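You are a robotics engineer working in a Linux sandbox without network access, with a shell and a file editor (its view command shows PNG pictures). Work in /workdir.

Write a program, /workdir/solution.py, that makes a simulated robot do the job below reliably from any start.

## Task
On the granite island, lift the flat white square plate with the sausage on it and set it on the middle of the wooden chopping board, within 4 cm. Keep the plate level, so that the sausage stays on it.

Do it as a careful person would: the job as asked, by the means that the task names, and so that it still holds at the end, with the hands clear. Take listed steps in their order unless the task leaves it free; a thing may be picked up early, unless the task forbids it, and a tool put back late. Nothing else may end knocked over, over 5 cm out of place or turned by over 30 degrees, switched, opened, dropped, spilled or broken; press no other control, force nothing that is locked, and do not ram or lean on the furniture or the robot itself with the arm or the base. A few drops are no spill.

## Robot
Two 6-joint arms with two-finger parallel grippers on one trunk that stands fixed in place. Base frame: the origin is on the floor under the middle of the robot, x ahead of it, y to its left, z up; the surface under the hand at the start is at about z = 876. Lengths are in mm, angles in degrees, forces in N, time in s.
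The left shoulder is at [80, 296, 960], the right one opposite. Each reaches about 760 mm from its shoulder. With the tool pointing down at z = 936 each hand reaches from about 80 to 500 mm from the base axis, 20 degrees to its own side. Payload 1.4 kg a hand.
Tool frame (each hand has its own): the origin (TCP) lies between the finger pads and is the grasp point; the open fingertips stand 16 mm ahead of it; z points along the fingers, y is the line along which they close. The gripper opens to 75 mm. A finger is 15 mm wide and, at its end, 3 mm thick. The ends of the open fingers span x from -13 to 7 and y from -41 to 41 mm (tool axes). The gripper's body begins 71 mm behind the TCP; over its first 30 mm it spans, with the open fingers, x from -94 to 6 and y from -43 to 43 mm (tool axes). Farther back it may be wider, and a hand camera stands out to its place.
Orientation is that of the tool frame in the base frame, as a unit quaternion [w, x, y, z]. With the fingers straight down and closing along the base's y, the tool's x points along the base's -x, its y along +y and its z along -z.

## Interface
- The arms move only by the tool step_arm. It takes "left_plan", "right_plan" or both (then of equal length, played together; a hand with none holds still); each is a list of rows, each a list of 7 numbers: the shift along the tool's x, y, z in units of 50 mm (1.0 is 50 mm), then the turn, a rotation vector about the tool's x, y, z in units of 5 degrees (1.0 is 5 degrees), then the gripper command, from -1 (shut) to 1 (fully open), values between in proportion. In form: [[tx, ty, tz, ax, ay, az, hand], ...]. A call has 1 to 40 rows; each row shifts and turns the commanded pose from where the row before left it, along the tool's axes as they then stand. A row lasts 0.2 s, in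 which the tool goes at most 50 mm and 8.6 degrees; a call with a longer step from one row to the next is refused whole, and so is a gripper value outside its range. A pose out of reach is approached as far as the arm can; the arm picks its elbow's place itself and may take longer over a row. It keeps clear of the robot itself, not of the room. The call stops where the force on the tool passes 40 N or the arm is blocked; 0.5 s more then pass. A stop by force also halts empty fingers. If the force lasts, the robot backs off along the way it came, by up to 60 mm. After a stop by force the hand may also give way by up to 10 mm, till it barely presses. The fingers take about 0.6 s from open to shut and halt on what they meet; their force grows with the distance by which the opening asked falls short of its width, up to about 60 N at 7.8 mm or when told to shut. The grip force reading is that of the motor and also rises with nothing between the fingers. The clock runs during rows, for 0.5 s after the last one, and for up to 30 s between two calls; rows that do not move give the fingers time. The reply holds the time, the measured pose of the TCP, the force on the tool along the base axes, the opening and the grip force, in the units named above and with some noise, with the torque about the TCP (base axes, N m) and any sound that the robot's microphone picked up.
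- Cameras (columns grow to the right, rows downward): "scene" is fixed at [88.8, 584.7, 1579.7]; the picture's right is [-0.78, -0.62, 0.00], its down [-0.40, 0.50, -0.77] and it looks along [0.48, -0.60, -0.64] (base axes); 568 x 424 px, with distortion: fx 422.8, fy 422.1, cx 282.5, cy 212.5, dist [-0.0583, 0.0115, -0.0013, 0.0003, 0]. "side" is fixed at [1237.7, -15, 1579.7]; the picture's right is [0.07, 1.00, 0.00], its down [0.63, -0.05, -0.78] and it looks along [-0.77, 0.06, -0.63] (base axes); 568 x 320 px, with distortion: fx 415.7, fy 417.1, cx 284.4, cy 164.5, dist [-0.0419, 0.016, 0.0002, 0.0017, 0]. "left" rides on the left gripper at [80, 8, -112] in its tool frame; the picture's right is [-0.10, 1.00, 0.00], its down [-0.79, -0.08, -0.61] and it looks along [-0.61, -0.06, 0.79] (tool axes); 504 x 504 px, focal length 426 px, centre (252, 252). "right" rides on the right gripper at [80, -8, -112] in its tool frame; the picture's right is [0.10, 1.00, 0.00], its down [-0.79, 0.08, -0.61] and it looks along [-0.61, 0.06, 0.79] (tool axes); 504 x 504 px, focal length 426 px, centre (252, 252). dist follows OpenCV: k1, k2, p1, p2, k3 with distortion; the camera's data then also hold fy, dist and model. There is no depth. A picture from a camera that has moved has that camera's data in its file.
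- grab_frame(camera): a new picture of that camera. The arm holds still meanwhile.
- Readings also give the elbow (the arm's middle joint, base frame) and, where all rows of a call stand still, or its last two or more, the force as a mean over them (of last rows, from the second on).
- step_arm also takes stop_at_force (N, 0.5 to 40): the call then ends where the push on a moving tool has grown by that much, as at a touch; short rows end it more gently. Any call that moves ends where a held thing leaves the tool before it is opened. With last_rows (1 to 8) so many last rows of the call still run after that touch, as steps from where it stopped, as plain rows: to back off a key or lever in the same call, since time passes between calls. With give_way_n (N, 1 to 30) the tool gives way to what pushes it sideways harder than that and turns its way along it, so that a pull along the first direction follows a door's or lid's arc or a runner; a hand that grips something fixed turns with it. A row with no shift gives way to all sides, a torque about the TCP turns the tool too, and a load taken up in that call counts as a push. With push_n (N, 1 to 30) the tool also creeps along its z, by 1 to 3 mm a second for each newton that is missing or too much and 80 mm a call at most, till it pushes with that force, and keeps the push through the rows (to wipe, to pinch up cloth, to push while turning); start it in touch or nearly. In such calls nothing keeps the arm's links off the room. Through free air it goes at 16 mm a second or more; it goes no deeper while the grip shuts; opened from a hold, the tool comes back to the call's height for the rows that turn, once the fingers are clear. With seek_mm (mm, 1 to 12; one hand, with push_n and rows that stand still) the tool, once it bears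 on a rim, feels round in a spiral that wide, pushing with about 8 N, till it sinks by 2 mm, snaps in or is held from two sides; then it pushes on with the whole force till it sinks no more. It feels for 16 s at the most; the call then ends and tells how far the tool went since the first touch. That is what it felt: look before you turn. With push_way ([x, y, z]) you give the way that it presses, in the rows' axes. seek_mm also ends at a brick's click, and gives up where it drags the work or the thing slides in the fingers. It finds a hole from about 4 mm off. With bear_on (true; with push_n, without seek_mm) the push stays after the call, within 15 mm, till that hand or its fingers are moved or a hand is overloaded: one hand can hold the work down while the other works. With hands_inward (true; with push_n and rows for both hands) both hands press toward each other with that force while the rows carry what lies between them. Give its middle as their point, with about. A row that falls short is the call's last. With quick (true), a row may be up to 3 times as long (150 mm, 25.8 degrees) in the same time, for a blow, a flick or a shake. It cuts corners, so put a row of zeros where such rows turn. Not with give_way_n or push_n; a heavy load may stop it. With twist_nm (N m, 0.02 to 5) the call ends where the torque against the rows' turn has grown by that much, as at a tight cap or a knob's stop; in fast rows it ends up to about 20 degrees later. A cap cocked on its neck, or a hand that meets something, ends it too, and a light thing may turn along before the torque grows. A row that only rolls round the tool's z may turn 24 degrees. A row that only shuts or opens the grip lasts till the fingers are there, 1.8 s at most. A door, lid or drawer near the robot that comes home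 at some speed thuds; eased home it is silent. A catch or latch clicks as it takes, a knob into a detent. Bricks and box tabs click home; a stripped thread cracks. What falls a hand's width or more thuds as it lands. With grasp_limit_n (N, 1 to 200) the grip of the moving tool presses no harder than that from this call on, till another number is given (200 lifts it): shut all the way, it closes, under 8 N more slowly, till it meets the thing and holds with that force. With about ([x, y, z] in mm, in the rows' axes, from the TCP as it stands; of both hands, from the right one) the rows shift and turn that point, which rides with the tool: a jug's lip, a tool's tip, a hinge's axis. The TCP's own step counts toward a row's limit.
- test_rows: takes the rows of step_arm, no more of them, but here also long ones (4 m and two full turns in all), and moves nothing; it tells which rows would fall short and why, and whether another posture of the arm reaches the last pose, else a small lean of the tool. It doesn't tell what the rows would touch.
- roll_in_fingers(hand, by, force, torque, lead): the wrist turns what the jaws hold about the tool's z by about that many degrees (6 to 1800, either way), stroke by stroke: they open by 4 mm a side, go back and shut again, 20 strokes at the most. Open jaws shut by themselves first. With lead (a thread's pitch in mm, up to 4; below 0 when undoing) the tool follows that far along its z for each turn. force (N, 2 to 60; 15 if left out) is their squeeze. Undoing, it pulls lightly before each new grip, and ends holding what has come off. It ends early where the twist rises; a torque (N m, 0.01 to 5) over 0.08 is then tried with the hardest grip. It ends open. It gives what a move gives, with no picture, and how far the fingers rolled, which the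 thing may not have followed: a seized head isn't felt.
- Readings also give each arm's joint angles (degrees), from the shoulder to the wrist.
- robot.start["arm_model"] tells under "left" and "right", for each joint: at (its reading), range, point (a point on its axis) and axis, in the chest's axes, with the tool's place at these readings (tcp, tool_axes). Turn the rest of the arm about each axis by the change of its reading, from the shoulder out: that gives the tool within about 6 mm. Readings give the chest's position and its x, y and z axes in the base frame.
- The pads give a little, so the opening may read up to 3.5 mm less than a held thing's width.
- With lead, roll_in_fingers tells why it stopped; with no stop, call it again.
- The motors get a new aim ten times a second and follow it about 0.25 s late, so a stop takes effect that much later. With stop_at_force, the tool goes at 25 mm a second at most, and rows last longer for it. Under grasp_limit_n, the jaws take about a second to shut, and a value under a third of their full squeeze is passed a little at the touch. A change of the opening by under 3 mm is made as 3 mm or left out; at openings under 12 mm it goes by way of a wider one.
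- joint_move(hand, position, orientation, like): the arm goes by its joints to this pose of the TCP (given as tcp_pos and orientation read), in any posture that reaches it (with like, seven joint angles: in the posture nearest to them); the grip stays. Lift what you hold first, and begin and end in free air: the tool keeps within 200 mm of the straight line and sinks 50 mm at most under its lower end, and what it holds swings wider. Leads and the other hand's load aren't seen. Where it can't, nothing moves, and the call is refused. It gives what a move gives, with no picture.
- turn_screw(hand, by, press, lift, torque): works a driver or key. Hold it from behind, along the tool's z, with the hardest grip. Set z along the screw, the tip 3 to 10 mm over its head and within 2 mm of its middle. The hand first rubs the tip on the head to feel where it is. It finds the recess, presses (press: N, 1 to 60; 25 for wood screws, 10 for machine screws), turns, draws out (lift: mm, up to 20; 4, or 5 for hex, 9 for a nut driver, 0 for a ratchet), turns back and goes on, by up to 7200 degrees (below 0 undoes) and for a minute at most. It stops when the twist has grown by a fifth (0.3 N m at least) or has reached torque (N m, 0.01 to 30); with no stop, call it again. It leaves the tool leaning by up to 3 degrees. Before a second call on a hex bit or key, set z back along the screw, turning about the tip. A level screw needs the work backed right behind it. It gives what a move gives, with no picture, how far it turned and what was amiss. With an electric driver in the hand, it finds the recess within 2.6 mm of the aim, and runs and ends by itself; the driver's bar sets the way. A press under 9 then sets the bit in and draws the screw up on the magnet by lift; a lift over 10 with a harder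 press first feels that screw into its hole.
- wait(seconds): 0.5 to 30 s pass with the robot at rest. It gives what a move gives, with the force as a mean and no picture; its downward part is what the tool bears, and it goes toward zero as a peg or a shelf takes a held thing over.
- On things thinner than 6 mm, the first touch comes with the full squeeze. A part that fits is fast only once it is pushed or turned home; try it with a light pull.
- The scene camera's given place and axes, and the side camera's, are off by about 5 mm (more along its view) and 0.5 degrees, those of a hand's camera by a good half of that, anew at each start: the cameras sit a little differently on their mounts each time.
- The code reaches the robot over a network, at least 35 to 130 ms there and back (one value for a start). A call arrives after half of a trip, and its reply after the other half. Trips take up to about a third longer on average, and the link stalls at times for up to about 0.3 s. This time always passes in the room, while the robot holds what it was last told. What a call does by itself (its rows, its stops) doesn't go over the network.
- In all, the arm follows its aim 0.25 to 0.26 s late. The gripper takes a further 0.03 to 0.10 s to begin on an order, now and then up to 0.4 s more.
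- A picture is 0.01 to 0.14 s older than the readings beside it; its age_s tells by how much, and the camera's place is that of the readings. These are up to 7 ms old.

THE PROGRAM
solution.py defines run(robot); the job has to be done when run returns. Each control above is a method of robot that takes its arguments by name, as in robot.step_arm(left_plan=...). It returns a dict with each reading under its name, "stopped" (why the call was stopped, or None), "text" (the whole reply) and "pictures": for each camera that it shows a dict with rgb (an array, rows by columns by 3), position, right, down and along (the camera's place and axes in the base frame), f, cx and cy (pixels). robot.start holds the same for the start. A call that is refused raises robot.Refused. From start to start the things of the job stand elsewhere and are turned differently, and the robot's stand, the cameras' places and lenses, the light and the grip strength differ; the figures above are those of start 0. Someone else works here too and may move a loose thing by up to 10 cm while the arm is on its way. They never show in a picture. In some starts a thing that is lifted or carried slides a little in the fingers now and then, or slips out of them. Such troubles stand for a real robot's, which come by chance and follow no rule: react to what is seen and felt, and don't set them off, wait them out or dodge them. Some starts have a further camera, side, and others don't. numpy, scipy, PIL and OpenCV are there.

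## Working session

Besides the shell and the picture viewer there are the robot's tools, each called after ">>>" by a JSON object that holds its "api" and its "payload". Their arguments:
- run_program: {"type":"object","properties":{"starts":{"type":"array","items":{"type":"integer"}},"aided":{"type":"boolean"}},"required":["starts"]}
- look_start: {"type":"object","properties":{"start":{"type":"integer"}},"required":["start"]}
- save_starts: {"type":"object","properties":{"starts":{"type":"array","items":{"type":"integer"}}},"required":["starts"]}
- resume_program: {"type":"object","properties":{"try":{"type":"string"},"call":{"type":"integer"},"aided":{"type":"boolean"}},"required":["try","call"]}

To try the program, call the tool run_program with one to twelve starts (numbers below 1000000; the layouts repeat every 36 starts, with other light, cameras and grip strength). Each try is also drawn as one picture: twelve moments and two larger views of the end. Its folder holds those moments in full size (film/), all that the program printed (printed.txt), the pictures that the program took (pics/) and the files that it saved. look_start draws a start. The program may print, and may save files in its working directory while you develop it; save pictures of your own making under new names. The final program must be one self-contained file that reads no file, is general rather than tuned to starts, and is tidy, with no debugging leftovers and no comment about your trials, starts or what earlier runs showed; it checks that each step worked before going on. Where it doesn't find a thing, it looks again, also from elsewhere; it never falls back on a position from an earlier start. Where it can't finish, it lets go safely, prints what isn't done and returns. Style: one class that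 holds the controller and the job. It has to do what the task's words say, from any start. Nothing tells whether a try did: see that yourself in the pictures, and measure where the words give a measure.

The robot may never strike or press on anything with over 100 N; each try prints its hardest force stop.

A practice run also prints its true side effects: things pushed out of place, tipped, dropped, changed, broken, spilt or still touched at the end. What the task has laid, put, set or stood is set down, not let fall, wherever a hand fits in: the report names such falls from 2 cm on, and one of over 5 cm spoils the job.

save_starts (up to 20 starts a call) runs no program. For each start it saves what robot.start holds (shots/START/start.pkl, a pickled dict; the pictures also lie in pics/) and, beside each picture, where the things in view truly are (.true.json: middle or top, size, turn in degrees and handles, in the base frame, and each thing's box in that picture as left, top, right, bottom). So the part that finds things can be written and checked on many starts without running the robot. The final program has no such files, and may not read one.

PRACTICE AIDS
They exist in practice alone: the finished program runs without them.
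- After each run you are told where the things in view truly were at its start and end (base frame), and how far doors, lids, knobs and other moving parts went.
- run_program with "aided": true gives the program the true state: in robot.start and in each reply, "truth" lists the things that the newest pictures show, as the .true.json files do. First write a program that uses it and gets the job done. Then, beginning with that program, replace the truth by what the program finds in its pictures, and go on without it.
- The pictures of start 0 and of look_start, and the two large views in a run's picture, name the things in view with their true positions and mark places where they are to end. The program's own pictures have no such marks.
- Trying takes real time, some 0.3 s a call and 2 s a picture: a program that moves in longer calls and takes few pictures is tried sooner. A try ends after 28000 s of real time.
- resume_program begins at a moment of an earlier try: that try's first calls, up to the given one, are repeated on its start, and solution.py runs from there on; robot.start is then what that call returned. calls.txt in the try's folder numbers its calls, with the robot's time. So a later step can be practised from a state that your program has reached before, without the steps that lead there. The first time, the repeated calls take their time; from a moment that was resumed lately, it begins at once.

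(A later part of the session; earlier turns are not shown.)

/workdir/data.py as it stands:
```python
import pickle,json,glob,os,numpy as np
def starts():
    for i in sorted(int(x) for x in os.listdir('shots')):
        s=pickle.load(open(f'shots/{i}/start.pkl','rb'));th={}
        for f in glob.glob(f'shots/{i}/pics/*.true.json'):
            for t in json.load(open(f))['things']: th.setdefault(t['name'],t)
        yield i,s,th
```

View /workdir/runs/038_start104/film.png

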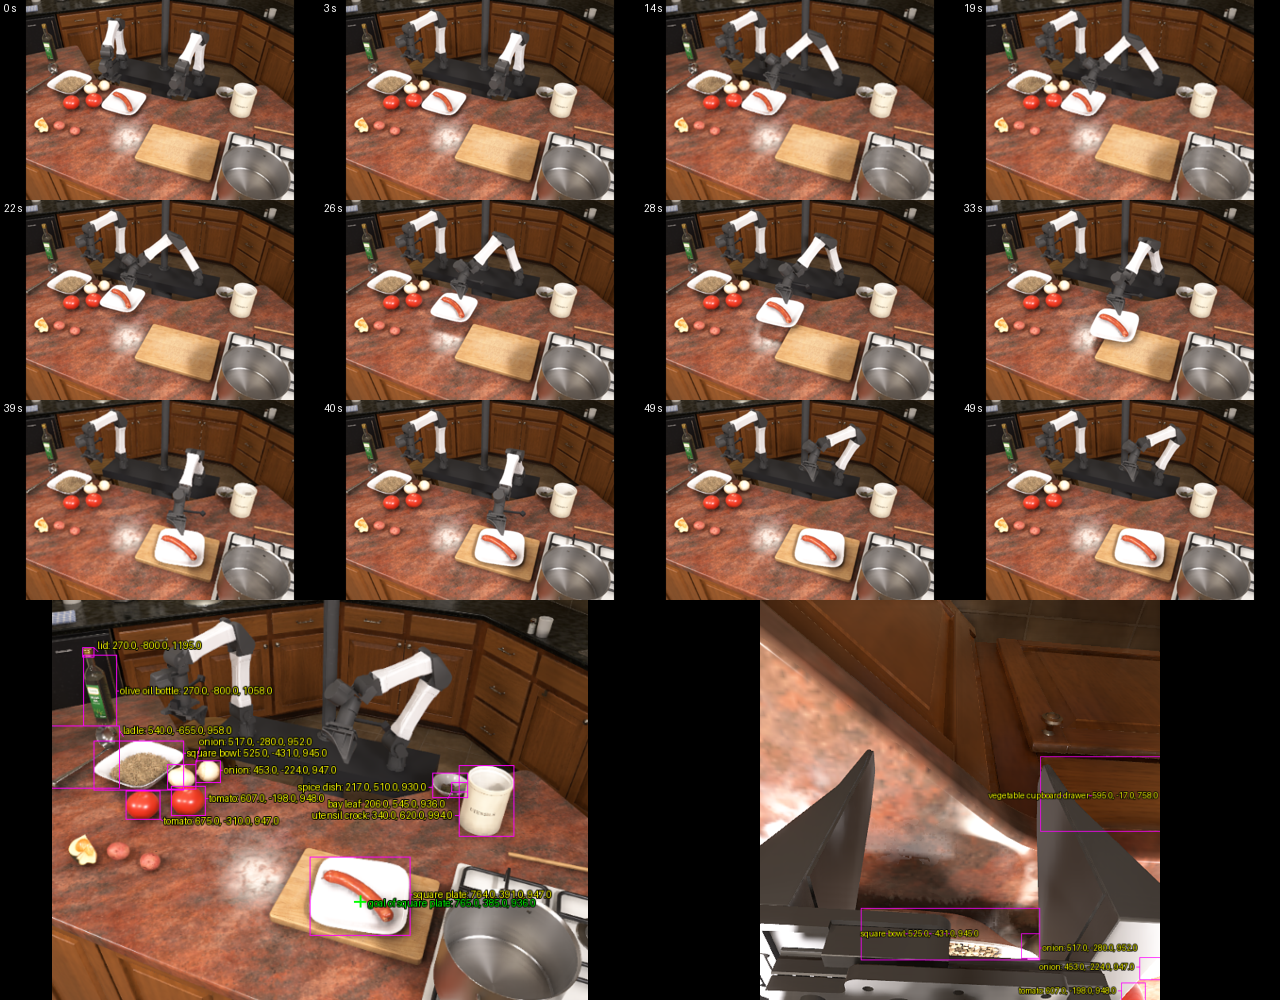

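>>> {"api": "run_program", "payload": {"starts": [1048,2058,3069,4082,5094,6103,7114,8123,9041,10056,11036,12048]}}

```text
start 1048: the program ran to its end; ended at 69 s after 70 calls; force stops 2, the hardest at 40 N; side effects: none; picture: runs/039_start1048/film.png
truly, at the start (base frame, mm): square plate middle [628.0, -137.0, 925.0], turned 90.0 degrees; board top [836.0, 243.0, 936.0], turned 82.0 degrees; onion middle [553.0, -324.0, 947.0], turned 109.0 degrees; spice dish middle [317.0, 410.0, 930.0], turned 90.0 degrees; bay leaf middle [342.0, 437.0, 935.0], turned 48.0 degrees; bay leaf middle [306.0, 445.0, 936.0], turned 108.0 degrees; onion middle [617.0, -380.0, 952.0], turned 89.0 degrees; smoked sausage middle [626.0, -138.0, 934.0]; tomato middle [707.0, -298.0, 948.0]; utensil crock middle [440.0, 520.0, 994.0], turned 90.0 degrees; square bowl middle [625.0, -531.0, 945.0], turned 84.0 degrees; vegetable cupboard drawer middle [695.0, -117.0, 758.0], slid to 0.0 (shut 0.0, open 370.0); tomato middle [775.0, -410.0, 947.0]
truly, at the end (base frame, mm): square plate middle [838.0, 241.0, 947.0], turned 101.0 degrees; board top [836.0, 243.0, 936.0], turned 82.0 degrees; spice dish middle [317.0, 410.0, 930.0], turned 90.0 degrees; bay leaf middle [342.0, 437.0, 935.0], turned 48.0 degrees; bay leaf middle [306.0, 445.0, 936.0], turned 108.0 degrees; onion middle [553.0, -324.0, 947.0], turned 109.0 degrees; utensil crock middle [440.0, 520.0, 994.0], turned 90.0 degrees; onion middle [617.0, -380.0, 952.0], turned 89.0 degrees; square bowl middle [625.0, -531.0, 945.0], turned 84.0 degrees
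truly, parts that move: vegetable cupboard drawer slides from 0 (shut) to 370 (open) mm: 0 at the start, 0 to 0 on the way, 0 at the end
Done: the plate stands 3 mm from the board's middle.

start 2058: the program ran to its end; ended at 50 s after 49 calls; force stops 0; side effects: none; picture: runs/039_start2058/film.png
truly, at the start (base frame, mm): square plate middle [528.0, -87.0, 925.0], turned 90.0 degrees; board top [682.0, 274.0, 936.0], turned -20.0 degrees; bay leaf middle [242.0, 487.0, 935.0], turned 48.0 degrees; spice dish middle [217.0, 460.0, 930.0], turned 90.0 degrees; bay leaf middle [206.0, 495.0, 936.0], turned 108.0 degrees; onion middle [453.0, -274.0, 947.0], turned 109.0 degrees; utensil crock middle [340.0, 570.0, 994.0], turned 90.0 degrees; onion middle [517.0, -330.0, 952.0], turned 89.0 degrees; square bowl middle [525.0, -481.0, 945.0], turned 84.0 degrees; smoked sausage middle [526.0, -88.0, 934.0]; tomato middle [607.0, -248.0, 948.0]; tomato middle [675.0, -360.0, 947.0]; vegetable cupboard drawer middle [595.0, -67.0, 758.0], slid to 0.0 (shut 0.0, open 370.0); wooden spoon middle [440.0, 810.0, 922.0], turned 94.0 degrees; ladle middle [540.0, -705.0, 958.0], turned -178.0 degrees
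truly, at the end (base frame, mm): square plate middle [684.0, 276.0, 947.0], turned 94.0 degrees; board top [682.0, 274.0, 936.0], turned -20.0 degrees; onion middle [453.0, -274.0, 947.0], turned 109.0 degrees; onion middle [517.0, -330.0, 952.0], turned 89.0 degrees; square bowl middle [525.0, -481.0, 945.0], turned 84.0 degrees; spice dish middle [217.0, 460.0, 930.0], turned 90.0 degrees; bay leaf middle [242.0, 487.0, 935.0], turned 48.0 degrees; bay leaf middle [206.0, 495.0, 936.0], turned 108.0 degrees; smoked sausage middle [681.0, 275.0, 956.0]; utensil crock middle [340.0, 570.0, 994.0], turned 90.0 degrees; wooden board middle [682.0, 274.0, 925.0], turned -20.0 degrees; ladle middle [540.0, -705.0, 958.0], turned -178.0 degrees; tomato middle [607.0, -248.0, 948.0]; tomato middle [675.0, -360.0, 947.0]
truly, parts that move: vegetable cupboard drawer slides from 0 (shut) to 370 (open) mm: 0 at the start, 0 to 0 on the way, 0 at the end
Done: the plate stands 2 mm from the board's middle.

start 3069: the program ran to its end; ended at 45 s after 48 calls; force stops 0; side effects: none; picture: runs/039_start3069/film.png
truly, at the start (base frame, mm): square plate middle [628.0, -137.0, 925.0], turned 90.0 degrees; board top [689.0, 204.0, 936.0], turned -13.0 degrees; spice dish middle [317.0, 410.0, 930.0], turned 90.0 degrees; onion middle [553.0, -324.0, 947.0], turned 109.0 degrees; bay leaf middle [342.0, 437.0, 935.0], turned 48.0 degrees; bay leaf middle [306.0, 445.0, 936.0], turned 108.0 degrees; onion middle [617.0, -380.0, 952.0], turned 89.0 degrees; smoked sausage middle [626.0, -138.0, 934.0]; tomato middle [707.0, -298.0, 948.0]; utensil crock middle [440.0, 520.0, 994.0], turned 90.0 degrees; square bowl middle [625.0, -531.0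, 945.0], turned 84.0 degrees; vegetable cupboard drawer middle [695.0, -117.0, 758.0], slid to 0.0 (shut 0.0, open 370.0); wooden board middle [689.0, 204.0, 925.0], turned -13.0 degrees; tomato middle [775.0, -410.0, 947.0]
truly, at the end (base frame, mm): square plate middle [686.0, 206.0, 947.0], turned 102.0 degrees; board top [689.0, 204.0, 936.0], turned -13.0 degrees; spice dish middle [317.0, 410.0, 930.0], turned 90.0 degrees; bay leaf middle [342.0, 437.0, 935.0], turned 48.0 degrees; bay leaf middle [306.0, 445.0, 936.0], turned 108.0 degrees; onion middle [553.0, -324.0, 947.0], turned 109.0 degrees; utensil crock middle [440.0, 520.0, 994.0], turned 90.0 degrees; smoked sausage middle [684.0, 204.0, 956.0]; wooden board middle [689.0, 204.0, 925.0], turned -13.0 degrees; onion middle [617.0, -380.0, 952.0], turned 89.0 degrees; square bowl middle [625.0, -531.0, 945.0], turned 84.0 degrees
truly, parts that move: vegetable cupboard drawer slides from 0 (shut) to 370 (open) mm: 0 at the start, 0 to 0 on the way, 0 at the end
Done: the plate stands 4 mm from the board's middle.

start 4082: the program ran to its end; ended at 43 s after 45 calls; force stops 0; side effects: none; picture: runs/039_start4082/film.png
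truly, at the start (base frame, mm): square plate middle [528.0, -37.0, 925.0], turned 90.0 degrees; board top [544.0, 321.0, 936.0], turned 155.0 degrees; spice dish middle [217.0, 510.0, 930.0], turned 90.0 degrees; bay leaf middle [242.0, 537.0, 935.0], turned 48.0 degrees; bay leaf middle [206.0, 545.0, 936.0], turned 108.0 degrees; onion middle [453.0, -224.0, 947.0], turned 109.0 degrees; utensil crock middle [340.0, 620.0, 994.0], turned 90.0 degrees; onion middle [517.0, -280.0, 952.0], turned 89.0 degrees; square bowl middle [525.0, -431.0, 945.0], turned 84.0 degrees; smoked sausage middle [526.0, -38.0, 934.0]; tomato middle [607.0, -198.0, 948.0]; wooden board middle [544.0, 321.0, 925.0], turned 155.0 degrees; tomato middle [675.0, -310.0, 947.0]; vegetable cupboard drawer middle [595.0, -17.0, 758.0], slid to 0.0 (shut 0.0, open 370.0); ladle middle [540.0, -655.0, 958.0], turned -178.0 degrees
truly, at the end (base frame, mm): square plate middle [548.0, 329.0, 947.0], turned 100.0 degrees; board top [544.0, 321.0, 936.0], turned 156.0 degrees; smoked sausage middle [546.0, 328.0, 956.0]; onion middle [453.0, -224.0, 947.0], turned 109.0 degrees; wooden board middle [544.0, 321.0, 925.0], turned 156.0 degrees; square bowl middle [525.0, -431.0, 945.0], turned 84.0 degrees; onion middle [517.0, -280.0, 952.0], turned 89.0 degrees; ladle middle [540.0, -655.0, 958.0], turned -178.0 degrees; spice dish middle [217.0, 510.0, 930.0], turned 90.0 degrees; bay leaf middle [242.0, 537.0, 935.0], turned 48.0 degrees; bay leaf middle [206.0, 545.0, 936.0], turned 108.0 degrees; olive oil bottle middle [270.0, -800.0, 1058.0], turned 100.0 degrees; tomato middle [607.0, -198.0, 948.0]; utensil crock middle [340.0, 620.0, 994.0], turned 90.0 degrees; tomato middle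 [675.0, -310.0, 947.0]; lid middle [270.0, -800.0, 1195.0], turned 100.0 degrees
truly, parts that move: vegetable cupboard drawer slides from 0 (shut) to 370 (open) mm: 0 at the start, 0 to 0 on the way, 0 at the end
Done: the plate stands 9 mm from the board's middle.

start 5094: the program ran to its end; ended at 42 s after 42 calls; force stops 0; side effects: none; picture: runs/039_start5094/film.png
truly, at the start (base frame, mm): square plate middle [528.0, -87.0, 925.0], turned 90.0 degrees; board top [668.0, 209.0, 936.0], turned 169.0 degrees; bay leaf middle [242.0, 487.0, 935.0], turned 48.0 degrees; bay leaf middle [206.0, 495.0, 936.0], turned 108.0 degrees; spice dish middle [217.0, 460.0, 930.0], turned 90.0 degrees; utensil crock middle [340.0, 570.0, 994.0], turned 90.0 degrees; onion middle [453.0, -274.0, 947.0], turned 109.0 degrees; onion middle [517.0, -330.0, 952.0], turned 89.0 degrees; square bowl middle [525.0, -481.0, 945.0], turned 84.0 degrees; smoked sausage middle [526.0, -88.0, 934.0]; tomato middle [607.0, -248.0, 948.0]; tomato middle [675.0, -360.0, 947.0]; vegetable cupboard drawer middle [595.0, -67.0, 758.0], slid to 0.0 (shut 0.0, open 370.0); wooden spoon middle [440.0, 810.0, 922.0], turned 94.0 degrees; ladle middle [540.0, -705.0, 958.0], turned -178.0 degrees
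truly, at the end (base frame, mm): square plate middle [675.0, 213.0, 947.0], turned 91.0 degrees; board top [668.0, 209.0, 936.0], turned 169.0 degrees; onion middle [453.0, -274.0, 947.0], turned 109.0 degrees; onion middle [517.0, -330.0, 952.0], turned 89.0 degrees; square bowl middle [525.0, -481.0, 945.0], turned 84.0 degrees; spice dish middle [217.0, 460.0, 930.0], turned 90.0 degrees; bay leaf middle [242.0, 487.0, 935.0], turned 48.0 degrees; bay leaf middle [206.0, 495.0, 936.0], turned 108.0 degrees; smoked sausage middle [673.0, 212.0, 956.0]; wooden board middle [668.0, 209.0, 925.0], turned 169.0 degrees; utensil crock middle [340.0, 570.0, 994.0], turned 90.0 degrees; ladle middle [540.0, -705.0, 958.0], turned -178.0 degrees; tomato middle [607.0, -248.0, 948.0]; tomato middle [675.0, -360.0, 947.0]
truly, parts that move: vegetable cupboard drawer slides from 0 (shut) to 370 (open) mm: 0 at the start, 0 to 0 on the way, 0 at the end
Done: the plate stands 7 mm from the board's middle.

start 6103: the program ran to its end; ended at 46 s after 50 calls; force stops 0; side effects: none; picture: runs/039_start6103/film.png
truly, at the start (base frame, mm): square plate middle [528.0, -87.0, 925.0], turned 90.0 degrees; board top [687.0, 334.0, 936.0], turned 39.0 degrees; bay leaf middle [242.0, 487.0, 935.0], turned 48.0 degrees; bay leaf middle [206.0, 495.0, 936.0], turned 108.0 degrees; spice dish middle [217.0, 460.0, 930.0], turned 90.0 degrees; utensil crock middle [340.0, 570.0, 994.0], turned 90.0 degrees; onion middle [453.0, -274.0, 947.0], turned 109.0 degrees; onion middle [517.0, -330.0, 952.0], turned 89.0 degrees; square bowl middle [525.0, -481.0, 945.0], turned 84.0 degrees; smoked sausage middle [526.0, -88.0, 934.0]; tomato middle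 [607.0, -248.0, 948.0]; tomato middle [675.0, -360.0, 947.0]; vegetable cupboard drawer middle [595.0, -67.0, 758.0], slid to 0.0 (shut 0.0, open 370.0); wooden spoon middle [440.0, 810.0, 922.0], turned 94.0 degrees; ladle middle [540.0, -705.0, 958.0], turned -178.0 degrees
truly, at the end (base frame, mm): square plate middle [690.0, 337.0, 947.0], turned 100.0 degrees; board top [687.0, 334.0, 936.0], turned 39.0 degrees; onion middle [453.0, -274.0, 947.0], turned 109.0 degrees; onion middle [517.0, -330.0, 952.0], turned 89.0 degrees; square bowl middle [525.0, -481.0, 945.0], turned 84.0 degrees; spice dish middle [217.0, 460.0, 930.0], turned 90.0 degrees; bay leaf middle [242.0, 487.0, 935.0], turned 48.0 degrees; bay leaf middle [206.0, 495.0, 936.0], turned 108.0 degrees; ladle middle [540.0, -705.0, 958.0], turned -178.0 degrees; utensil crock middle [340.0, 570.0, 994.0], turned 90.0 degrees; tomato middle [607.0, -248.0, 948.0]; smoked sausage middle [688.0, 336.0, 956.0]; wooden board middle [687.0, 334.0, 925.0], turned 39.0 degrees; tomato middle [675.0, -360.0, 947.0]; olive oil bottle middle [270.0, -850.0, 1058.0], turned 100.0 degrees
truly, parts that move: vegetable cupboard drawer slides from 0 (shut) to 370 (open) mm: 0 at the start, 0 to 0 on the way, 0 at the end
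Done: the plate stands 4 mm from the board's middle.

start 7114: the program ran to its end; ended at 42 s after 45 calls; force stops 0; side effects: none; picture: runs/039_start7114/film.png
truly, at the start (base frame, mm): square plate middle [528.0, -87.0, 925.0], turned 90.0 degrees; board top [587.0, 259.0, 936.0], turned 124.0 degrees; bay leaf middle [242.0, 487.0, 935.0], turned 48.0 degrees; spice dish middle [217.0, 460.0, 930.0], turned 90.0 degrees; bay leaf middle [206.0, 495.0, 936.0], turned 108.0 degrees; onion middle [453.0, -274.0, 947.0], turned 109.0 degrees; utensil crock middle [340.0, 570.0, 994.0], turned 90.0 degrees; onion middle [517.0, -330.0, 952.0], turned 89.0 degrees; square bowl middle [525.0, -481.0, 945.0], turned 84.0 degrees; tomato middle [607.0, -248.0, 948.0]; smoked sausage middle [526.0, -88.0, 934.0]; tomato middle [675.0, -360.0, 947.0]; vegetable cupboard drawer middle [595.0, -67.0, 758.0], slid to 0.0 (shut 0.0, open 370.0); wooden board middle [587.0, 259.0, 925.0], turned 124.0 degrees; ladle middle [540.0, -705.0, 958.0], turned -178.0 degrees; wooden spoon middle [440.0, 810.0, 922.0], turned 94.0 degrees
truly, at the end (base frame, mm): square plate middle [586.0, 260.0, 947.0], turned 94.0 degrees; board top [587.0, 259.0, 936.0], turned 124.0 degrees; onion middle [453.0, -274.0, 947.0], turned 109.0 degrees; smoked sausage middle [584.0, 258.0, 956.0]; wooden board middle [587.0, 259.0, 925.0], turned 124.0 degrees; onion middle [517.0, -330.0, 952.0], turned 89.0 degrees; square bowl middle [525.0, -481.0, 945.0], turned 84.0 degrees; spice dish middle [217.0, 460.0, 930.0], turned 90.0 degrees; bay leaf middle [242.0, 487.0, 935.0], turned 48.0 degrees; bay leaf middle [206.0, 495.0, 936.0], turned 108.0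 degrees; utensil crock middle [340.0, 570.0, 994.0], turned 90.0 degrees; ladle middle [540.0, -705.0, 958.0], turned -178.0 degrees; tomato middle [607.0, -248.0, 948.0]; tomato middle [675.0, -360.0, 947.0]; olive oil bottle middle [270.0, -850.0, 1058.0], turned 100.0 degrees
truly, parts that move: vegetable cupboard drawer slides from 0 (shut) to 370 (open) mm: 0 at the start, 0 to 0 on the way, 0 at the end
Done: the plate stands 2 mm from the board's middle.

start 8123: the program ran to its end; ended at 47 s after 48 calls; force stops 0; side effects: none; picture: runs/039_start8123/film.png
truly, at the start (base frame, mm): square plate middle [628.0, -137.0, 925.0], turned 90.0 degrees; board top [663.0, 215.0, 936.0], turned -70.0 degrees; onion middle [553.0, -324.0, 947.0], turned 109.0 degrees; spice dish middle [317.0, 410.0, 930.0], turned 90.0 degrees; bay leaf middle [342.0, 437.0, 935.0], turned 48.0 degrees; bay leaf middle [306.0, 445.0, 936.0], turned 108.0 degrees; onion middle [617.0, -380.0, 952.0], turned 89.0 degrees; smoked sausage middle [626.0, -138.0, 934.0]; tomato middle [707.0, -298.0, 948.0]; utensil crock middle [440.0, 520.0, 994.0], turned 90.0 degrees; square bowl middle [625.0, -531.0, 945.0], turned 84.0 degrees; wooden board middle [663.0, 215.0, 925.0], turned -70.0 degrees; vegetable cupboard drawer middle [695.0, -117.0, 758.0], slid to 0.0 (shut 0.0, open 370.0); tomato middle [775.0, -410.0, 947.0]
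truly, at the end (base frame, mm): square plate middle [666.0, 214.0, 947.0], turned 95.0 degrees; board top [663.0, 215.0, 936.0], turned -71.0 degrees; spice dish middle [317.0, 410.0, 930.0], turned 90.0 degrees; bay leaf middle [342.0, 437.0, 935.0], turned 48.0 degrees; bay leaf middle [306.0, 445.0, 936.0], turned 108.0 degrees; onion middle [553.0, -324.0, 947.0], turned 109.0 degrees; smoked sausage middle [664.0, 213.0, 956.0]; utensil crock middle [440.0, 520.0, 994.0], turned 90.0 degrees; wooden board middle [663.0, 215.0, 925.0], turned -71.0 degrees; onion middle [617.0, -380.0, 952.0], turned 89.0 degrees; square bowl middle [625.0, -531.0, 945.0], turned 84.0 degrees
truly, parts that move: vegetable cupboard drawer slides from 0 (shut) to 370 (open) mm: 0 at the start, 0 to 0 on the way, 0 at the end
Done: the plate stands 3 mm from the board's middle.

start 9041: the program ran to its end; ended at 51 s after 54 calls; force stops 0; side effects: none; picture: runs/039_start9041/film.png
truly, at the start (base frame, mm): square plate middle [528.0, 13.0, 925.0], turned 90.0 degrees; board top [705.0, 396.0, 936.0], turned 77.0 degrees; onion middle [453.0, -174.0, 947.0], turned 109.0 degrees; onion middle [517.0, -230.0, 952.0], turned 89.0 degrees; square bowl middle [525.0, -381.0, 945.0], turned 84.0 degrees; spice dish middle [217.0, 560.0, 930.0], turned 90.0 degrees; bay leaf middle [242.0, 587.0, 935.0], turned 48.0 degrees; bay leaf middle [206.0, 595.0, 936.0], turned 108.0 degrees; tomato middle [607.0, -148.0, 948.0]; smoked sausage middle [526.0, 12.0, 934.0]; tomato middle [675.0, -260.0, 947.0]; utensil crock middle [340.0, 670.0, 994.0], turned 90.0 degrees; ladle middle [540.0, -605.0, 958.0], turned -178.0 degrees; wooden board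 middle [705.0, 396.0, 925.0], turned 77.0 degrees; vegetable cupboard drawer middle [595.0, 33.0, 758.0], slid to 0.0 (shut 0.0, open 370.0)
truly, at the end (base frame, mm): square plate middle [707.0, 397.0, 947.0], turned 104.0 degrees; board top [705.0, 396.0, 936.0], turned 77.0 degrees; square bowl middle [525.0, -381.0, 945.0], turned 84.0 degrees; ladle middle [540.0, -605.0, 958.0], turned -178.0 degrees; onion middle [453.0, -174.0, 947.0], turned 109.0 degrees; onion middle [517.0, -230.0, 952.0], turned 89.0 degrees; olive oil bottle middle [270.0, -750.0, 1058.0], turned 100.0 degrees; spice dish middle [217.0, 560.0, 930.0], turned 90.0 degrees; bay leaf middle [242.0, 587.0, 935.0], turned 48.0 degrees; vegetable cupboard drawer middle [595.0, 33.0, 758.0], slid to 0.0 (shut 0.0, open 370.0); bay leaf middle [206.0, 595.0, 936.0], turned 108.0 degrees; smoked sausage middle [705.0, 395.0, 956.0]; wooden board middle [705.0, 396.0, 925.0], turned 77.0 degrees; tomato middle [607.0, -148.0, 948.0]
truly, parts that move: vegetable cupboard drawer slides from 0 (shut) to 370 (open) mm: 0 at the start, 0 to 0 on the way, 0 at the end
Done: the plate stands 2 mm from the board's middle.

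start 10056: the program ran to its end; ended at 42 s after 46 calls; force stops 0; side effects: none; picture: runs/039_start10056/film.png
truly, at the start (base frame, mm): square plate middle [528.0, 13.0, 925.0], turned 90.0 degrees; board top [610.0, 332.0, 936.0], turned 96.0 degrees; onion middle [453.0, -174.0, 947.0], turned 109.0 degrees; onion middle [517.0, -230.0, 952.0], turned 89.0 degrees; square bowl middle [525.0, -381.0, 945.0], turned 84.0 degrees; spice dish middle [217.0, 560.0, 930.0], turned 90.0 degrees; wooden board middle [610.0, 332.0, 925.0], turned 96.0 degrees; bay leaf middle [206.0, 595.0, 936.0], turned 108.0 degrees; tomato middle [607.0, -148.0, 948.0]; smoked sausage middle [526.0, 12.0, 934.0]; tomato middle [675.0, -260.0, 947.0]; utensil crock middle [340.0, 670.0, 994.0], turned 90.0 degrees; ladle middle [540.0, -605.0, 958.0], turned -178.0 degrees; vegetable cupboard drawer middle [595.0, 33.0, 758.0], slid to 0.0 (shut 0.0, open 370.0)
truly, at the end (base frame, mm): square plate middle [612.0, 331.0, 947.0], turned 96.0 degrees; board top [610.0, 332.0, 936.0], turned 96.0 degrees; square bowl middle [525.0, -381.0, 945.0], turned 84.0 degrees; ladle middle [540.0, -605.0, 958.0], turned -178.0 degrees; onion middle [453.0, -174.0, 947.0], turned 109.0 degrees; onion middle [517.0, -230.0, 952.0], turned 89.0 degrees; wooden board middle [610.0, 332.0, 925.0], turned 96.0 degrees; olive oil bottle middle [270.0, -750.0, 1058.0], turned 100.0 degrees; smoked sausage middle [645.0, 352.0, 958.0]; spice dish middle [217.0, 560.0, 930.0], turned 90.0 degrees; lid middle [270.0, -750.0, 1195.0], turned 100.0 degrees; vegetable cupboard drawer middle [595.0, 33.0, 758.0], slid to 0.0 (shut 0.0, open 370.0); bay leaf middle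 [206.0, 595.0, 936.0], turned 108.0 degrees; tomato middle [607.0, -148.0, 948.0]
truly, parts that move: vegetable cupboard drawer slides from 0 (shut) to 370 (open) mm: 0 at the start, 0 to 0 on the way, 0 at the end
Done: the plate stands 2 mm from the board's middle.

start 11036: the program ran to its end; ended at 47 s after 50 calls; force stops 0; side effects: none; picture: runs/039_start11036/film.png
truly, at the start (base frame, mm): square plate middle [528.0, -37.0, 925.0], turned 90.0 degrees; board top [698.0, 317.0, 936.0], turned 61.0 degrees; onion middle [453.0, -224.0, 947.0], turned 109.0 degrees; onion middle [517.0, -280.0, 952.0], turned 89.0 degrees; spice dish middle [217.0, 510.0, 930.0], turned 90.0 degrees; square bowl middle [525.0, -431.0, 945.0], turned 84.0 degrees; smoked sausage middle [526.0, -38.0, 934.0]; bay leaf middle [206.0, 545.0, 936.0], turned 108.0 degrees; tomato middle [607.0, -198.0, 948.0]; utensil crock middle [340.0, 620.0, 994.0], turned 90.0 degrees; tomato middle [675.0, -310.0, 947.0]; vegetable cupboard drawer middle [595.0, -17.0, 758.0], slid to 0.0 (shut 0.0, open 370.0); wooden board middle [698.0, 317.0, 925.0], turned 61.0 degrees
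truly, at the end (base frame, mm): square plate middle [693.0, 319.0, 947.0], turned 96.0 degrees; board top [698.0, 317.0, 936.0], turned 61.0 degrees; onion middle [453.0, -224.0, 947.0], turned 109.0 degrees; square bowl middle [525.0, -431.0, 945.0], turned 84.0 degrees; onion middle [517.0, -280.0, 952.0], turned 89.0 degrees; ladle middle [540.0, -655.0, 958.0], turned -178.0 degrees; spice dish middle [217.0, 510.0, 930.0], turned 90.0 degrees; bay leaf middle [206.0, 545.0, 936.0], turned 108.0 degrees; smoked sausage middle [691.0, 318.0, 956.0]; wooden board middle [698.0, 317.0, 925.0], turned 61.0 degrees; olive oil bottle middle [270.0, -800.0, 1058.0], turned 100.0 degrees; tomato middle [607.0, -198.0, 948.0]; utensil crock middle [340.0, 620.0, 994.0], turned 90.0 degrees; vegetable cupboard drawer middle [595.0, -17.0, 758.0], slid to 0.0 (shut 0.0, open 370.0); tomato middle [675.0, -310.0, 947.0]; lid middle [270.0, -800.0, 1195.0], turned 100.0 degrees
truly, parts that move: vegetable cupboard drawer slides from 0 (shut) to 370 (open) mm: 0 at the start, 0 to 0 on the way, 0 at the end
Done: the plate stands 7 mm from the board's middle.

start 12048: the program ran to its end; ended at 34 s after 40 calls; force stops 0; side effects: none; picture: runs/039_start12048/film.png
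truly, at the start (base frame, mm): square plate middle [528.0, -37.0, 925.0], turned 90.0 degrees; board top [630.0, 314.0, 936.0], turned 22.0 degrees; onion middle [453.0, -224.0, 947.0], turned 109.0 degrees; onion middle [517.0, -280.0, 952.0], turned 89.0 degrees; spice dish middle [217.0, 510.0, 930.0], turned 90.0 degrees; bay leaf middle [242.0, 537.0, 935.0], turned 48.0 degrees; square bowl middle [525.0, -431.0, 945.0], turned 84.0 degrees; smoked sausage middle [526.0, -38.0, 934.0]; bay leaf middle [206.0, 545.0, 936.0], turned 108.0 degrees; tomato middle [607.0, -198.0, 948.0]; wooden board middle [630.0, 314.0, 925.0], turned 22.0 degrees; utensil crock middle [340.0, 620.0, 994.0], turned 90.0 degrees; tomato middle [675.0, -310.0, 947.0]; vegetable cupboard drawer middle [595.0, -17.0, 758.0], slid to 0.0 (shut 0.0, open 370.0)
truly, at the end (base frame, mm): square plate middle [528.0, -37.0, 925.0], turned 90.0 degrees; board top [630.0, 314.0, 936.0], turned 22.0 degrees; onion middle [453.0, -224.0, 947.0], turned 109.0 degrees; square bowl middle [525.0, -431.0, 945.0], turned 84.0 degrees; onion middle [517.0, -280.0, 952.0], turned 89.0 degrees; wooden board middle [630.0, 314.0, 925.0], turned 22.0 degrees; smoked sausage middle [526.0, -38.0, 934.0]; spice dish middle [217.0, 510.0, 930.0], turned 90.0 degrees; ladle middle [540.0, -655.0, 958.0], turned -178.0 degrees; bay leaf middle [242.0, 537.0, 935.0], turned 48.0 degrees; bay leaf middle [206.0, 545.0, 936.0], turned 108.0 degrees; olive oil bottle middle [270.0, -800.0, 1058.0], turned 100.0 degrees; utensil crock middle [340.0, 620.0, 994.0], turned 90.0 degrees; tomato middle [607.0, -198.0, 948.0]; vegetable cupboard drawer middle [595.0, -17.0, 758.0], slid to 0.0 (shut 0.0,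 open 370.0); tomato middle [675.0, -310.0, 947.0]
truly, parts that move: vegetable cupboard drawer slides from 0 (shut) to 370 (open) mm: 0 at the start, 0 to 0 on the way, 0 at the end
Not done: the plate is not on the middle of the board.
```

View /workdir/runs/039_start12048/film.png

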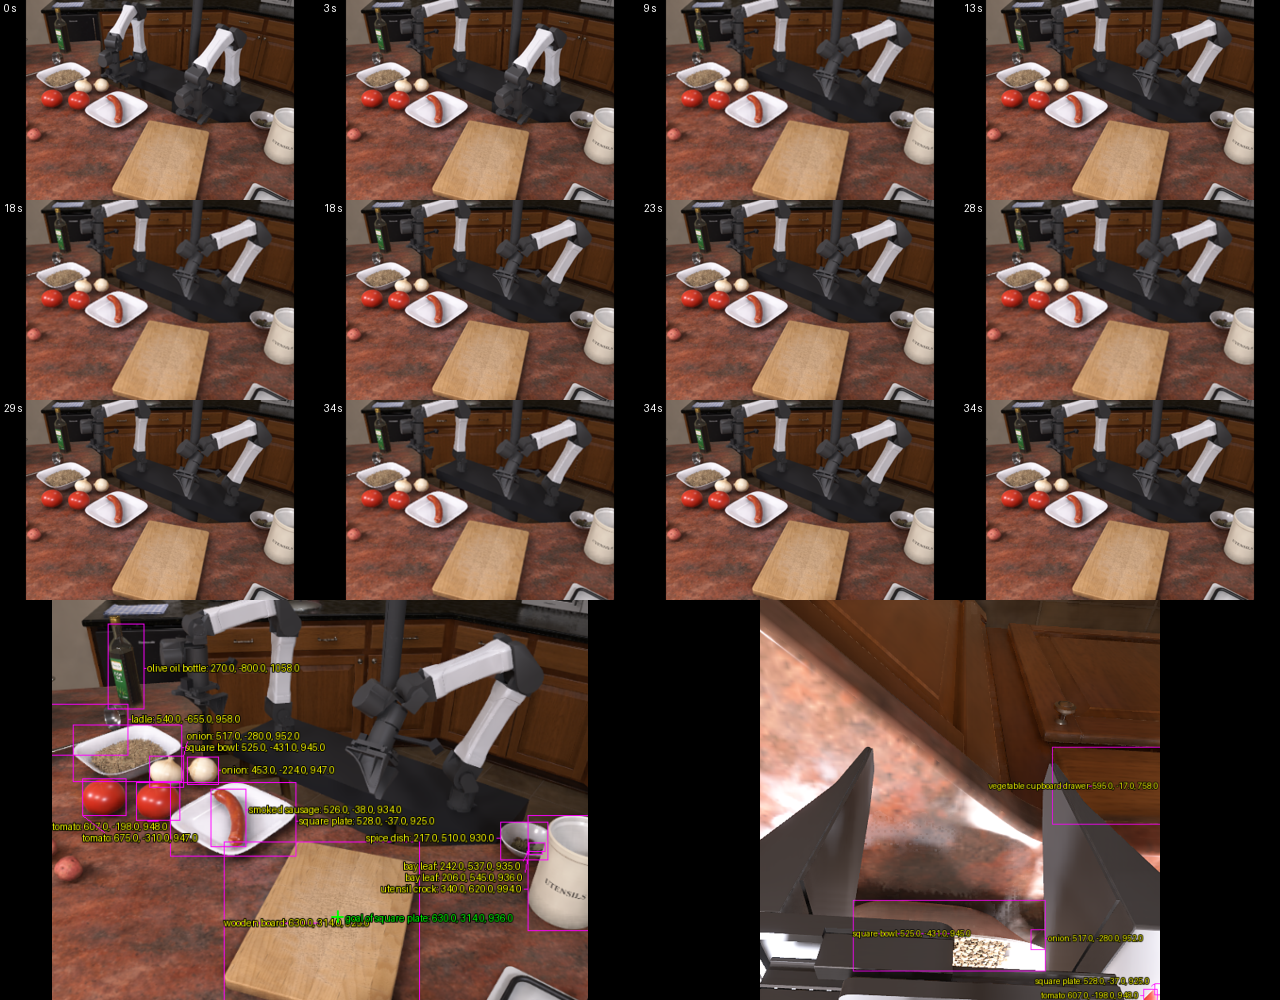

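```bash
cd /workdir && ls runs/039_start12048 runs/039_start12048/pics && cut -c1-220 runs/039_start12048/calls.txt
```

```text
runs/039_start12048:
calls.txt
film
film.png
pics
printed.txt
solution.py

runs/039_start12048/pics:
000_left.json
000_left.png
000_right.json
000_right.png
000_scene.json
000_scene.png
000_side.json
000_side.png
003_scene.json
003_scene.png
004_side.json
004_side.png
010_left.json
010_left.png
012_scene.json
012_scene.png
013_side.json
013_side.png
017_left.json
017_left.png
020_scene.json
020_scene.png
021_side.json
021_side.png
025_left.json
025_left.png
028_scene.json
028_scene.png
029_side.json
029_side.png
033_left.json
033_left.png
036_scene.json
036_scene.png
037_side.json
037_side.png
041_left.json
041_left.png
044_scene.json
044_scene.png
045_side.json
045_side.png
1 1.4 s step_arm
2 3.0 s step_arm
3 3.1 s grab_frame
4 3.6 s grab_frame
5 5.2 s step_arm
6 8.9 s step_arm
7 9.0 s test_rows
8 10.8 s step_arm
9 10.9 s grab_frame
10 12.9 s step_arm
11 13.0 s grab_frame
12 13.4 s grab_frame
13 14.4 s step_arm
14 14.6 s test_rows
15 16.2 s step_arm
16 16.3 s grab_frame
17 18.1 s step_arm
18 18.2 s grab_frame
19 18.6 s grab_frame
20 19.6 s step_arm
21 19.7 s test_rows
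22 21.3 s step_arm
23 21.4 s grab_frame
24 23.3 s step_arm
25 23.4 s grab_frame
26 23.7 s grab_frame
27 24.7 s step_arm
28 24.9 s test_rows
29 26.5 s step_arm
30 26.6 s grab_frame
31 28.4 s step_arm
32 28.5 s grab_frame
33 28.9 s grab_frame
34 29.9 s step_arm
35 30.0 s test_rows
36 31.6 s step_arm
37 31.8 s grab_frame
38 33.6 s step_arm
39 33.7 s grab_frame
40 34.0 s grab_frame
```

View /workdir/runs/039_start12048/pics/010_left.png

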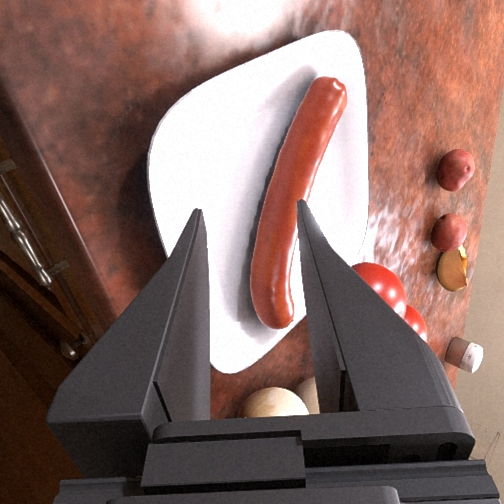

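```bash
cd /workdir && cat runs/039_start12048/pics/010_left.json; cat summ.py; cat tvis.py | head -60
```

```text
{"position": [289.0, 115.5, 1133.3], "right": [0.6139, -0.0954, 0.7835], "down": [-0.5342, -0.781, 0.3235], "along": [0.5811, -0.6172, -0.5305], "f": 426.4, "cx": 252.0, "cy": 252.0, "age_s": 0.047}import sys,glob,re,pickle,numpy as np
for d in sorted(glob.glob(f'runs/{sys.argv[1]}_*'),key=lambda d:int(d.split('start')[1])):
    try: t=open(d+'/dev.txt').read().split('\n')
    except: print(d,'no log'); continue
    zs=[];tl=[];ph='';fl=[]
    for l in t:
        if l[:1].isalpha(): ph=l.split()[0]
        g=re.search(r'left plate.*TRUE \[(.*?)\] (\S+) (\S+)',l)
        if g and ph=='carry': zs.append(round(float(g[1].split(',')[2]))-925);tl.append(g[3])
        if 'FAIL' in l or "['" in l: fl.append(l[:14]+l[l.find('gap'):][:110])
    tools=[np.array(g.split(),float) for l in t for g in re.findall(r'tool \[(.*?)\] d',l)]
    print(d[5:],'picks',sum(l.startswith('grip') for l in t),'unseen',sum('UNSEEN' in l for l in t),'notfound',sum('NOT FOUND' in l for l in t),'slide',np.ptp(tools,axis=0) if tools else '','z',*zs,'tilt',''.join(str(x) if len(str(x))==1 else f'({x})' for x in tl))
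    for f in fl: print('     ',f)
import time,sys
from vis import *
from data import starts
np.set_printoptions(precision=1,suppress=True,linewidth=200)
for i,s,th in starts():
    V=Vision();V.state=s;V.arm_model=s['arm_model']
    for c in('scene','side'):
        if c not in s['pictures']: continue
        t=time.time();v=V.make_view(c,s['pictures'][c]);o=f'{i} {c[:2]}'
        for thing,T,Y in(('plate',np.array(th['square plate']['centre'])+[0,0,11],th['square plate']['yaw']),('board',np.array(th['board']['top']),th['board']['yaw'])):
            fs=[V.fit(v,thing,g,[50,50,6,.5,.5,15],12) for g in V.candidates(v,thing,936)]
            fs.sort(key=lambda f:-f['support']*f['fill'])
            f=fs[0];m=90 if thing=='plate' else 180
            o+=f" | {f['centre']-T} {(V.turn_of(f['axes'])[2]-Y+m/2)%m-m/2:.1f} s{f['support']:.2f} a{f['agree']:.2f} f{f['fill']:.2f} m{f['meat']:.2f} 2nd "+' '.join(f"({g['support']:.2f} {g['agree']:.2f} {g['fill']:.2f} {g['meat']:.2f})" for g in fs[1:2])
        print(o,f'{time.time()-t:.1f}s')
```

```bash
cd /workdir && cp main.py main_v6.py && cat main.py tail.py > solution.py
```

```text
(no output)
```

>>> {"api": "run_program", "payload": {"starts": [12048,1048,10056], "aided": true}}

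```text
start 12048: the program ran to its end; ended at 35 s after 40 calls; force stops 0; side effects: none; picture: runs/040_start12048/film.png
truly, at the start (base frame, mm): square plate middle [528.0, -37.0, 925.0], turned 90.0 degrees; board top [630.0, 314.0, 936.0], turned 22.0 degrees; onion middle [453.0, -224.0, 947.0], turned 109.0 degrees; onion middle [517.0, -280.0, 952.0], turned 89.0 degrees; spice dish middle [217.0, 510.0, 930.0], turned 90.0 degrees; bay leaf middle [242.0, 537.0, 935.0], turned 48.0 degrees; square bowl middle [525.0, -431.0, 945.0], turned 84.0 degrees; smoked sausage middle [526.0, -38.0, 934.0]; bay leaf middle [206.0, 545.0, 936.0], turned 108.0 degrees; tomato middle [607.0, -198.0, 948.0]; wooden board middle [630.0, 314.0, 925.0], turned 22.0 degrees; utensil crock middle [340.0, 620.0, 994.0], turned 90.0 degrees; tomato middle [675.0, -310.0, 947.0]; vegetable cupboard drawer middle [595.0, -17.0, 758.0], slid to 0.0 (shut 0.0, open 370.0)
truly, at the end (base frame, mm): square plate middle [528.0, -37.0, 925.0], turned 90.0 degrees; board top [630.0, 314.0, 936.0], turned 22.0 degrees; onion middle [453.0, -224.0, 947.0], turned 109.0 degrees; square bowl middle [525.0, -431.0, 945.0], turned 84.0 degrees; onion middle [517.0, -280.0, 952.0], turned 89.0 degrees; wooden board middle [630.0, 314.0, 925.0], turned 22.0 degrees; smoked sausage middle [526.0, -38.0, 934.0]; spice dish middle [217.0, 510.0, 930.0], turned 90.0 degrees; ladle middle [540.0, -655.0, 958.0], turned -178.0 degrees; bay leaf middle [242.0, 537.0, 935.0], turned 48.0 degrees; bay leaf middle [206.0, 545.0, 936.0], turned 108.0 degrees; olive oil bottle middle [270.0, -800.0, 1058.0], turned 100.0 degrees; utensil crock middle [340.0, 620.0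, 994.0], turned 90.0 degrees; tomato middle [607.0, -198.0, 948.0]; vegetable cupboard drawer middle [595.0, -17.0, 758.0], slid to 0.0 (shut 0.0, open 370.0); tomato middle [675.0, -310.0, 947.0]
truly, parts that move: vegetable cupboard drawer slides from 0 (shut) to 370 (open) mm: 0 at the start, 0 to 0 on the way, 0 at the end
Not done: the plate is not on the middle of the board.

start 1048: the program ran to its end; ended at 72 s after 76 calls; force stops 1, the hardest at 40 N; side effects: none; picture: runs/040_start1048/film.png
truly, at the start (base frame, mm): square plate middle [628.0, -137.0, 925.0], turned 90.0 degrees; board top [836.0, 243.0, 936.0], turned 82.0 degrees; onion middle [553.0, -324.0, 947.0], turned 109.0 degrees; spice dish middle [317.0, 410.0, 930.0], turned 90.0 degrees; bay leaf middle [342.0, 437.0, 935.0], turned 48.0 degrees; bay leaf middle [306.0, 445.0, 936.0], turned 108.0 degrees; onion middle [617.0, -380.0, 952.0], turned 89.0 degrees; smoked sausage middle [626.0, -138.0, 934.0]; tomato middle [707.0, -298.0, 948.0]; utensil crock middle [440.0, 520.0, 994.0], turned 90.0 degrees; square bowl middle [625.0, -531.0, 945.0], turned 84.0 degrees; vegetable cupboard drawer middle [695.0, -117.0, 758.0], slid to 0.0 (shut 0.0, open 370.0); tomato middle [775.0, -410.0, 947.0]
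truly, at the end (base frame, mm): square plate middle [838.0, 240.0, 947.0], turned 100.0 degrees; board top [836.0, 243.0, 936.0], turned 82.0 degrees; spice dish middle [317.0, 410.0, 930.0], turned 90.0 degrees; bay leaf middle [342.0, 437.0, 935.0], turned 48.0 degrees; bay leaf middle [306.0, 445.0, 936.0], turned 108.0 degrees; onion middle [553.0, -324.0, 947.0], turned 109.0 degrees; utensil crock middle [440.0, 520.0, 994.0], turned 90.0 degrees; onion middle [617.0, -380.0, 952.0], turned 89.0 degrees; square bowl middle [625.0, -531.0, 945.0], turned 84.0 degrees
truly, parts that move: vegetable cupboard drawer slides from 0 (shut) to 370 (open) mm: 0 at the start, 0 to 0 on the way, 0 at the end
Done: the plate stands 2 mm from the board's middle.

start 10056: the program ran to its end; ended at 42 s after 43 calls; force stops 0; side effects: none; picture: runs/040_start10056/film.png
truly, at the start (base frame, mm): square plate middle [528.0, 13.0, 925.0], turned 90.0 degrees; board top [610.0, 332.0, 936.0], turned 96.0 degrees; onion middle [453.0, -174.0, 947.0], turned 109.0 degrees; onion middle [517.0, -230.0, 952.0], turned 89.0 degrees; square bowl middle [525.0, -381.0, 945.0], turned 84.0 degrees; spice dish middle [217.0, 560.0, 930.0], turned 90.0 degrees; wooden board middle [610.0, 332.0, 925.0], turned 96.0 degrees; bay leaf middle [206.0, 595.0, 936.0], turned 108.0 degrees; tomato middle [607.0, -148.0, 948.0]; smoked sausage middle [526.0, 12.0, 934.0]; tomato middle [675.0, -260.0, 947.0]; utensil crock middle [340.0, 670.0, 994.0], turned 90.0 degrees; ladle middle [540.0, -605.0, 958.0], turned -178.0 degrees; vegetable cupboard drawer middle [595.0, 33.0, 758.0], slid to 0.0 (shut 0.0, open 370.0)
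truly, at the end (base frame, mm): square plate middle [612.0, 331.0, 947.0], turned 98.0 degrees; board top [610.0, 332.0, 936.0], turned 96.0 degrees; square bowl middle [525.0, -381.0, 945.0], turned 84.0 degrees; ladle middle [540.0, -605.0, 958.0], turned -178.0 degrees; onion middle [453.0, -174.0, 947.0], turned 109.0 degrees; onion middle [517.0, -230.0, 952.0], turned 89.0 degrees; wooden board middle [610.0, 332.0, 925.0], turned 96.0 degrees; smoked sausage middle [618.0, 335.0, 955.0]; olive oil bottle middle [270.0, -750.0, 1058.0], turned 100.0 degrees; spice dish middle [217.0, 560.0, 930.0], turned 90.0 degrees; lid middle [270.0, -750.0, 1195.0], turned 100.0 degrees; vegetable cupboard drawer middle [595.0, 33.0, 758.0], slid to 0.0 (shut 0.0, open 370.0); bay leaf middle [206.0, 595.0, 936.0], turned 108.0 degrees; tomato middle [607.0, -148.0, 948.0]
truly, parts that move: vegetable cupboard drawer slides from 0 (shut) to 370 (open) mm: 0 at the start, 0 to 0 on the way, 0 at the end
Done: the plate stands 2 mm from the board's middle.
```

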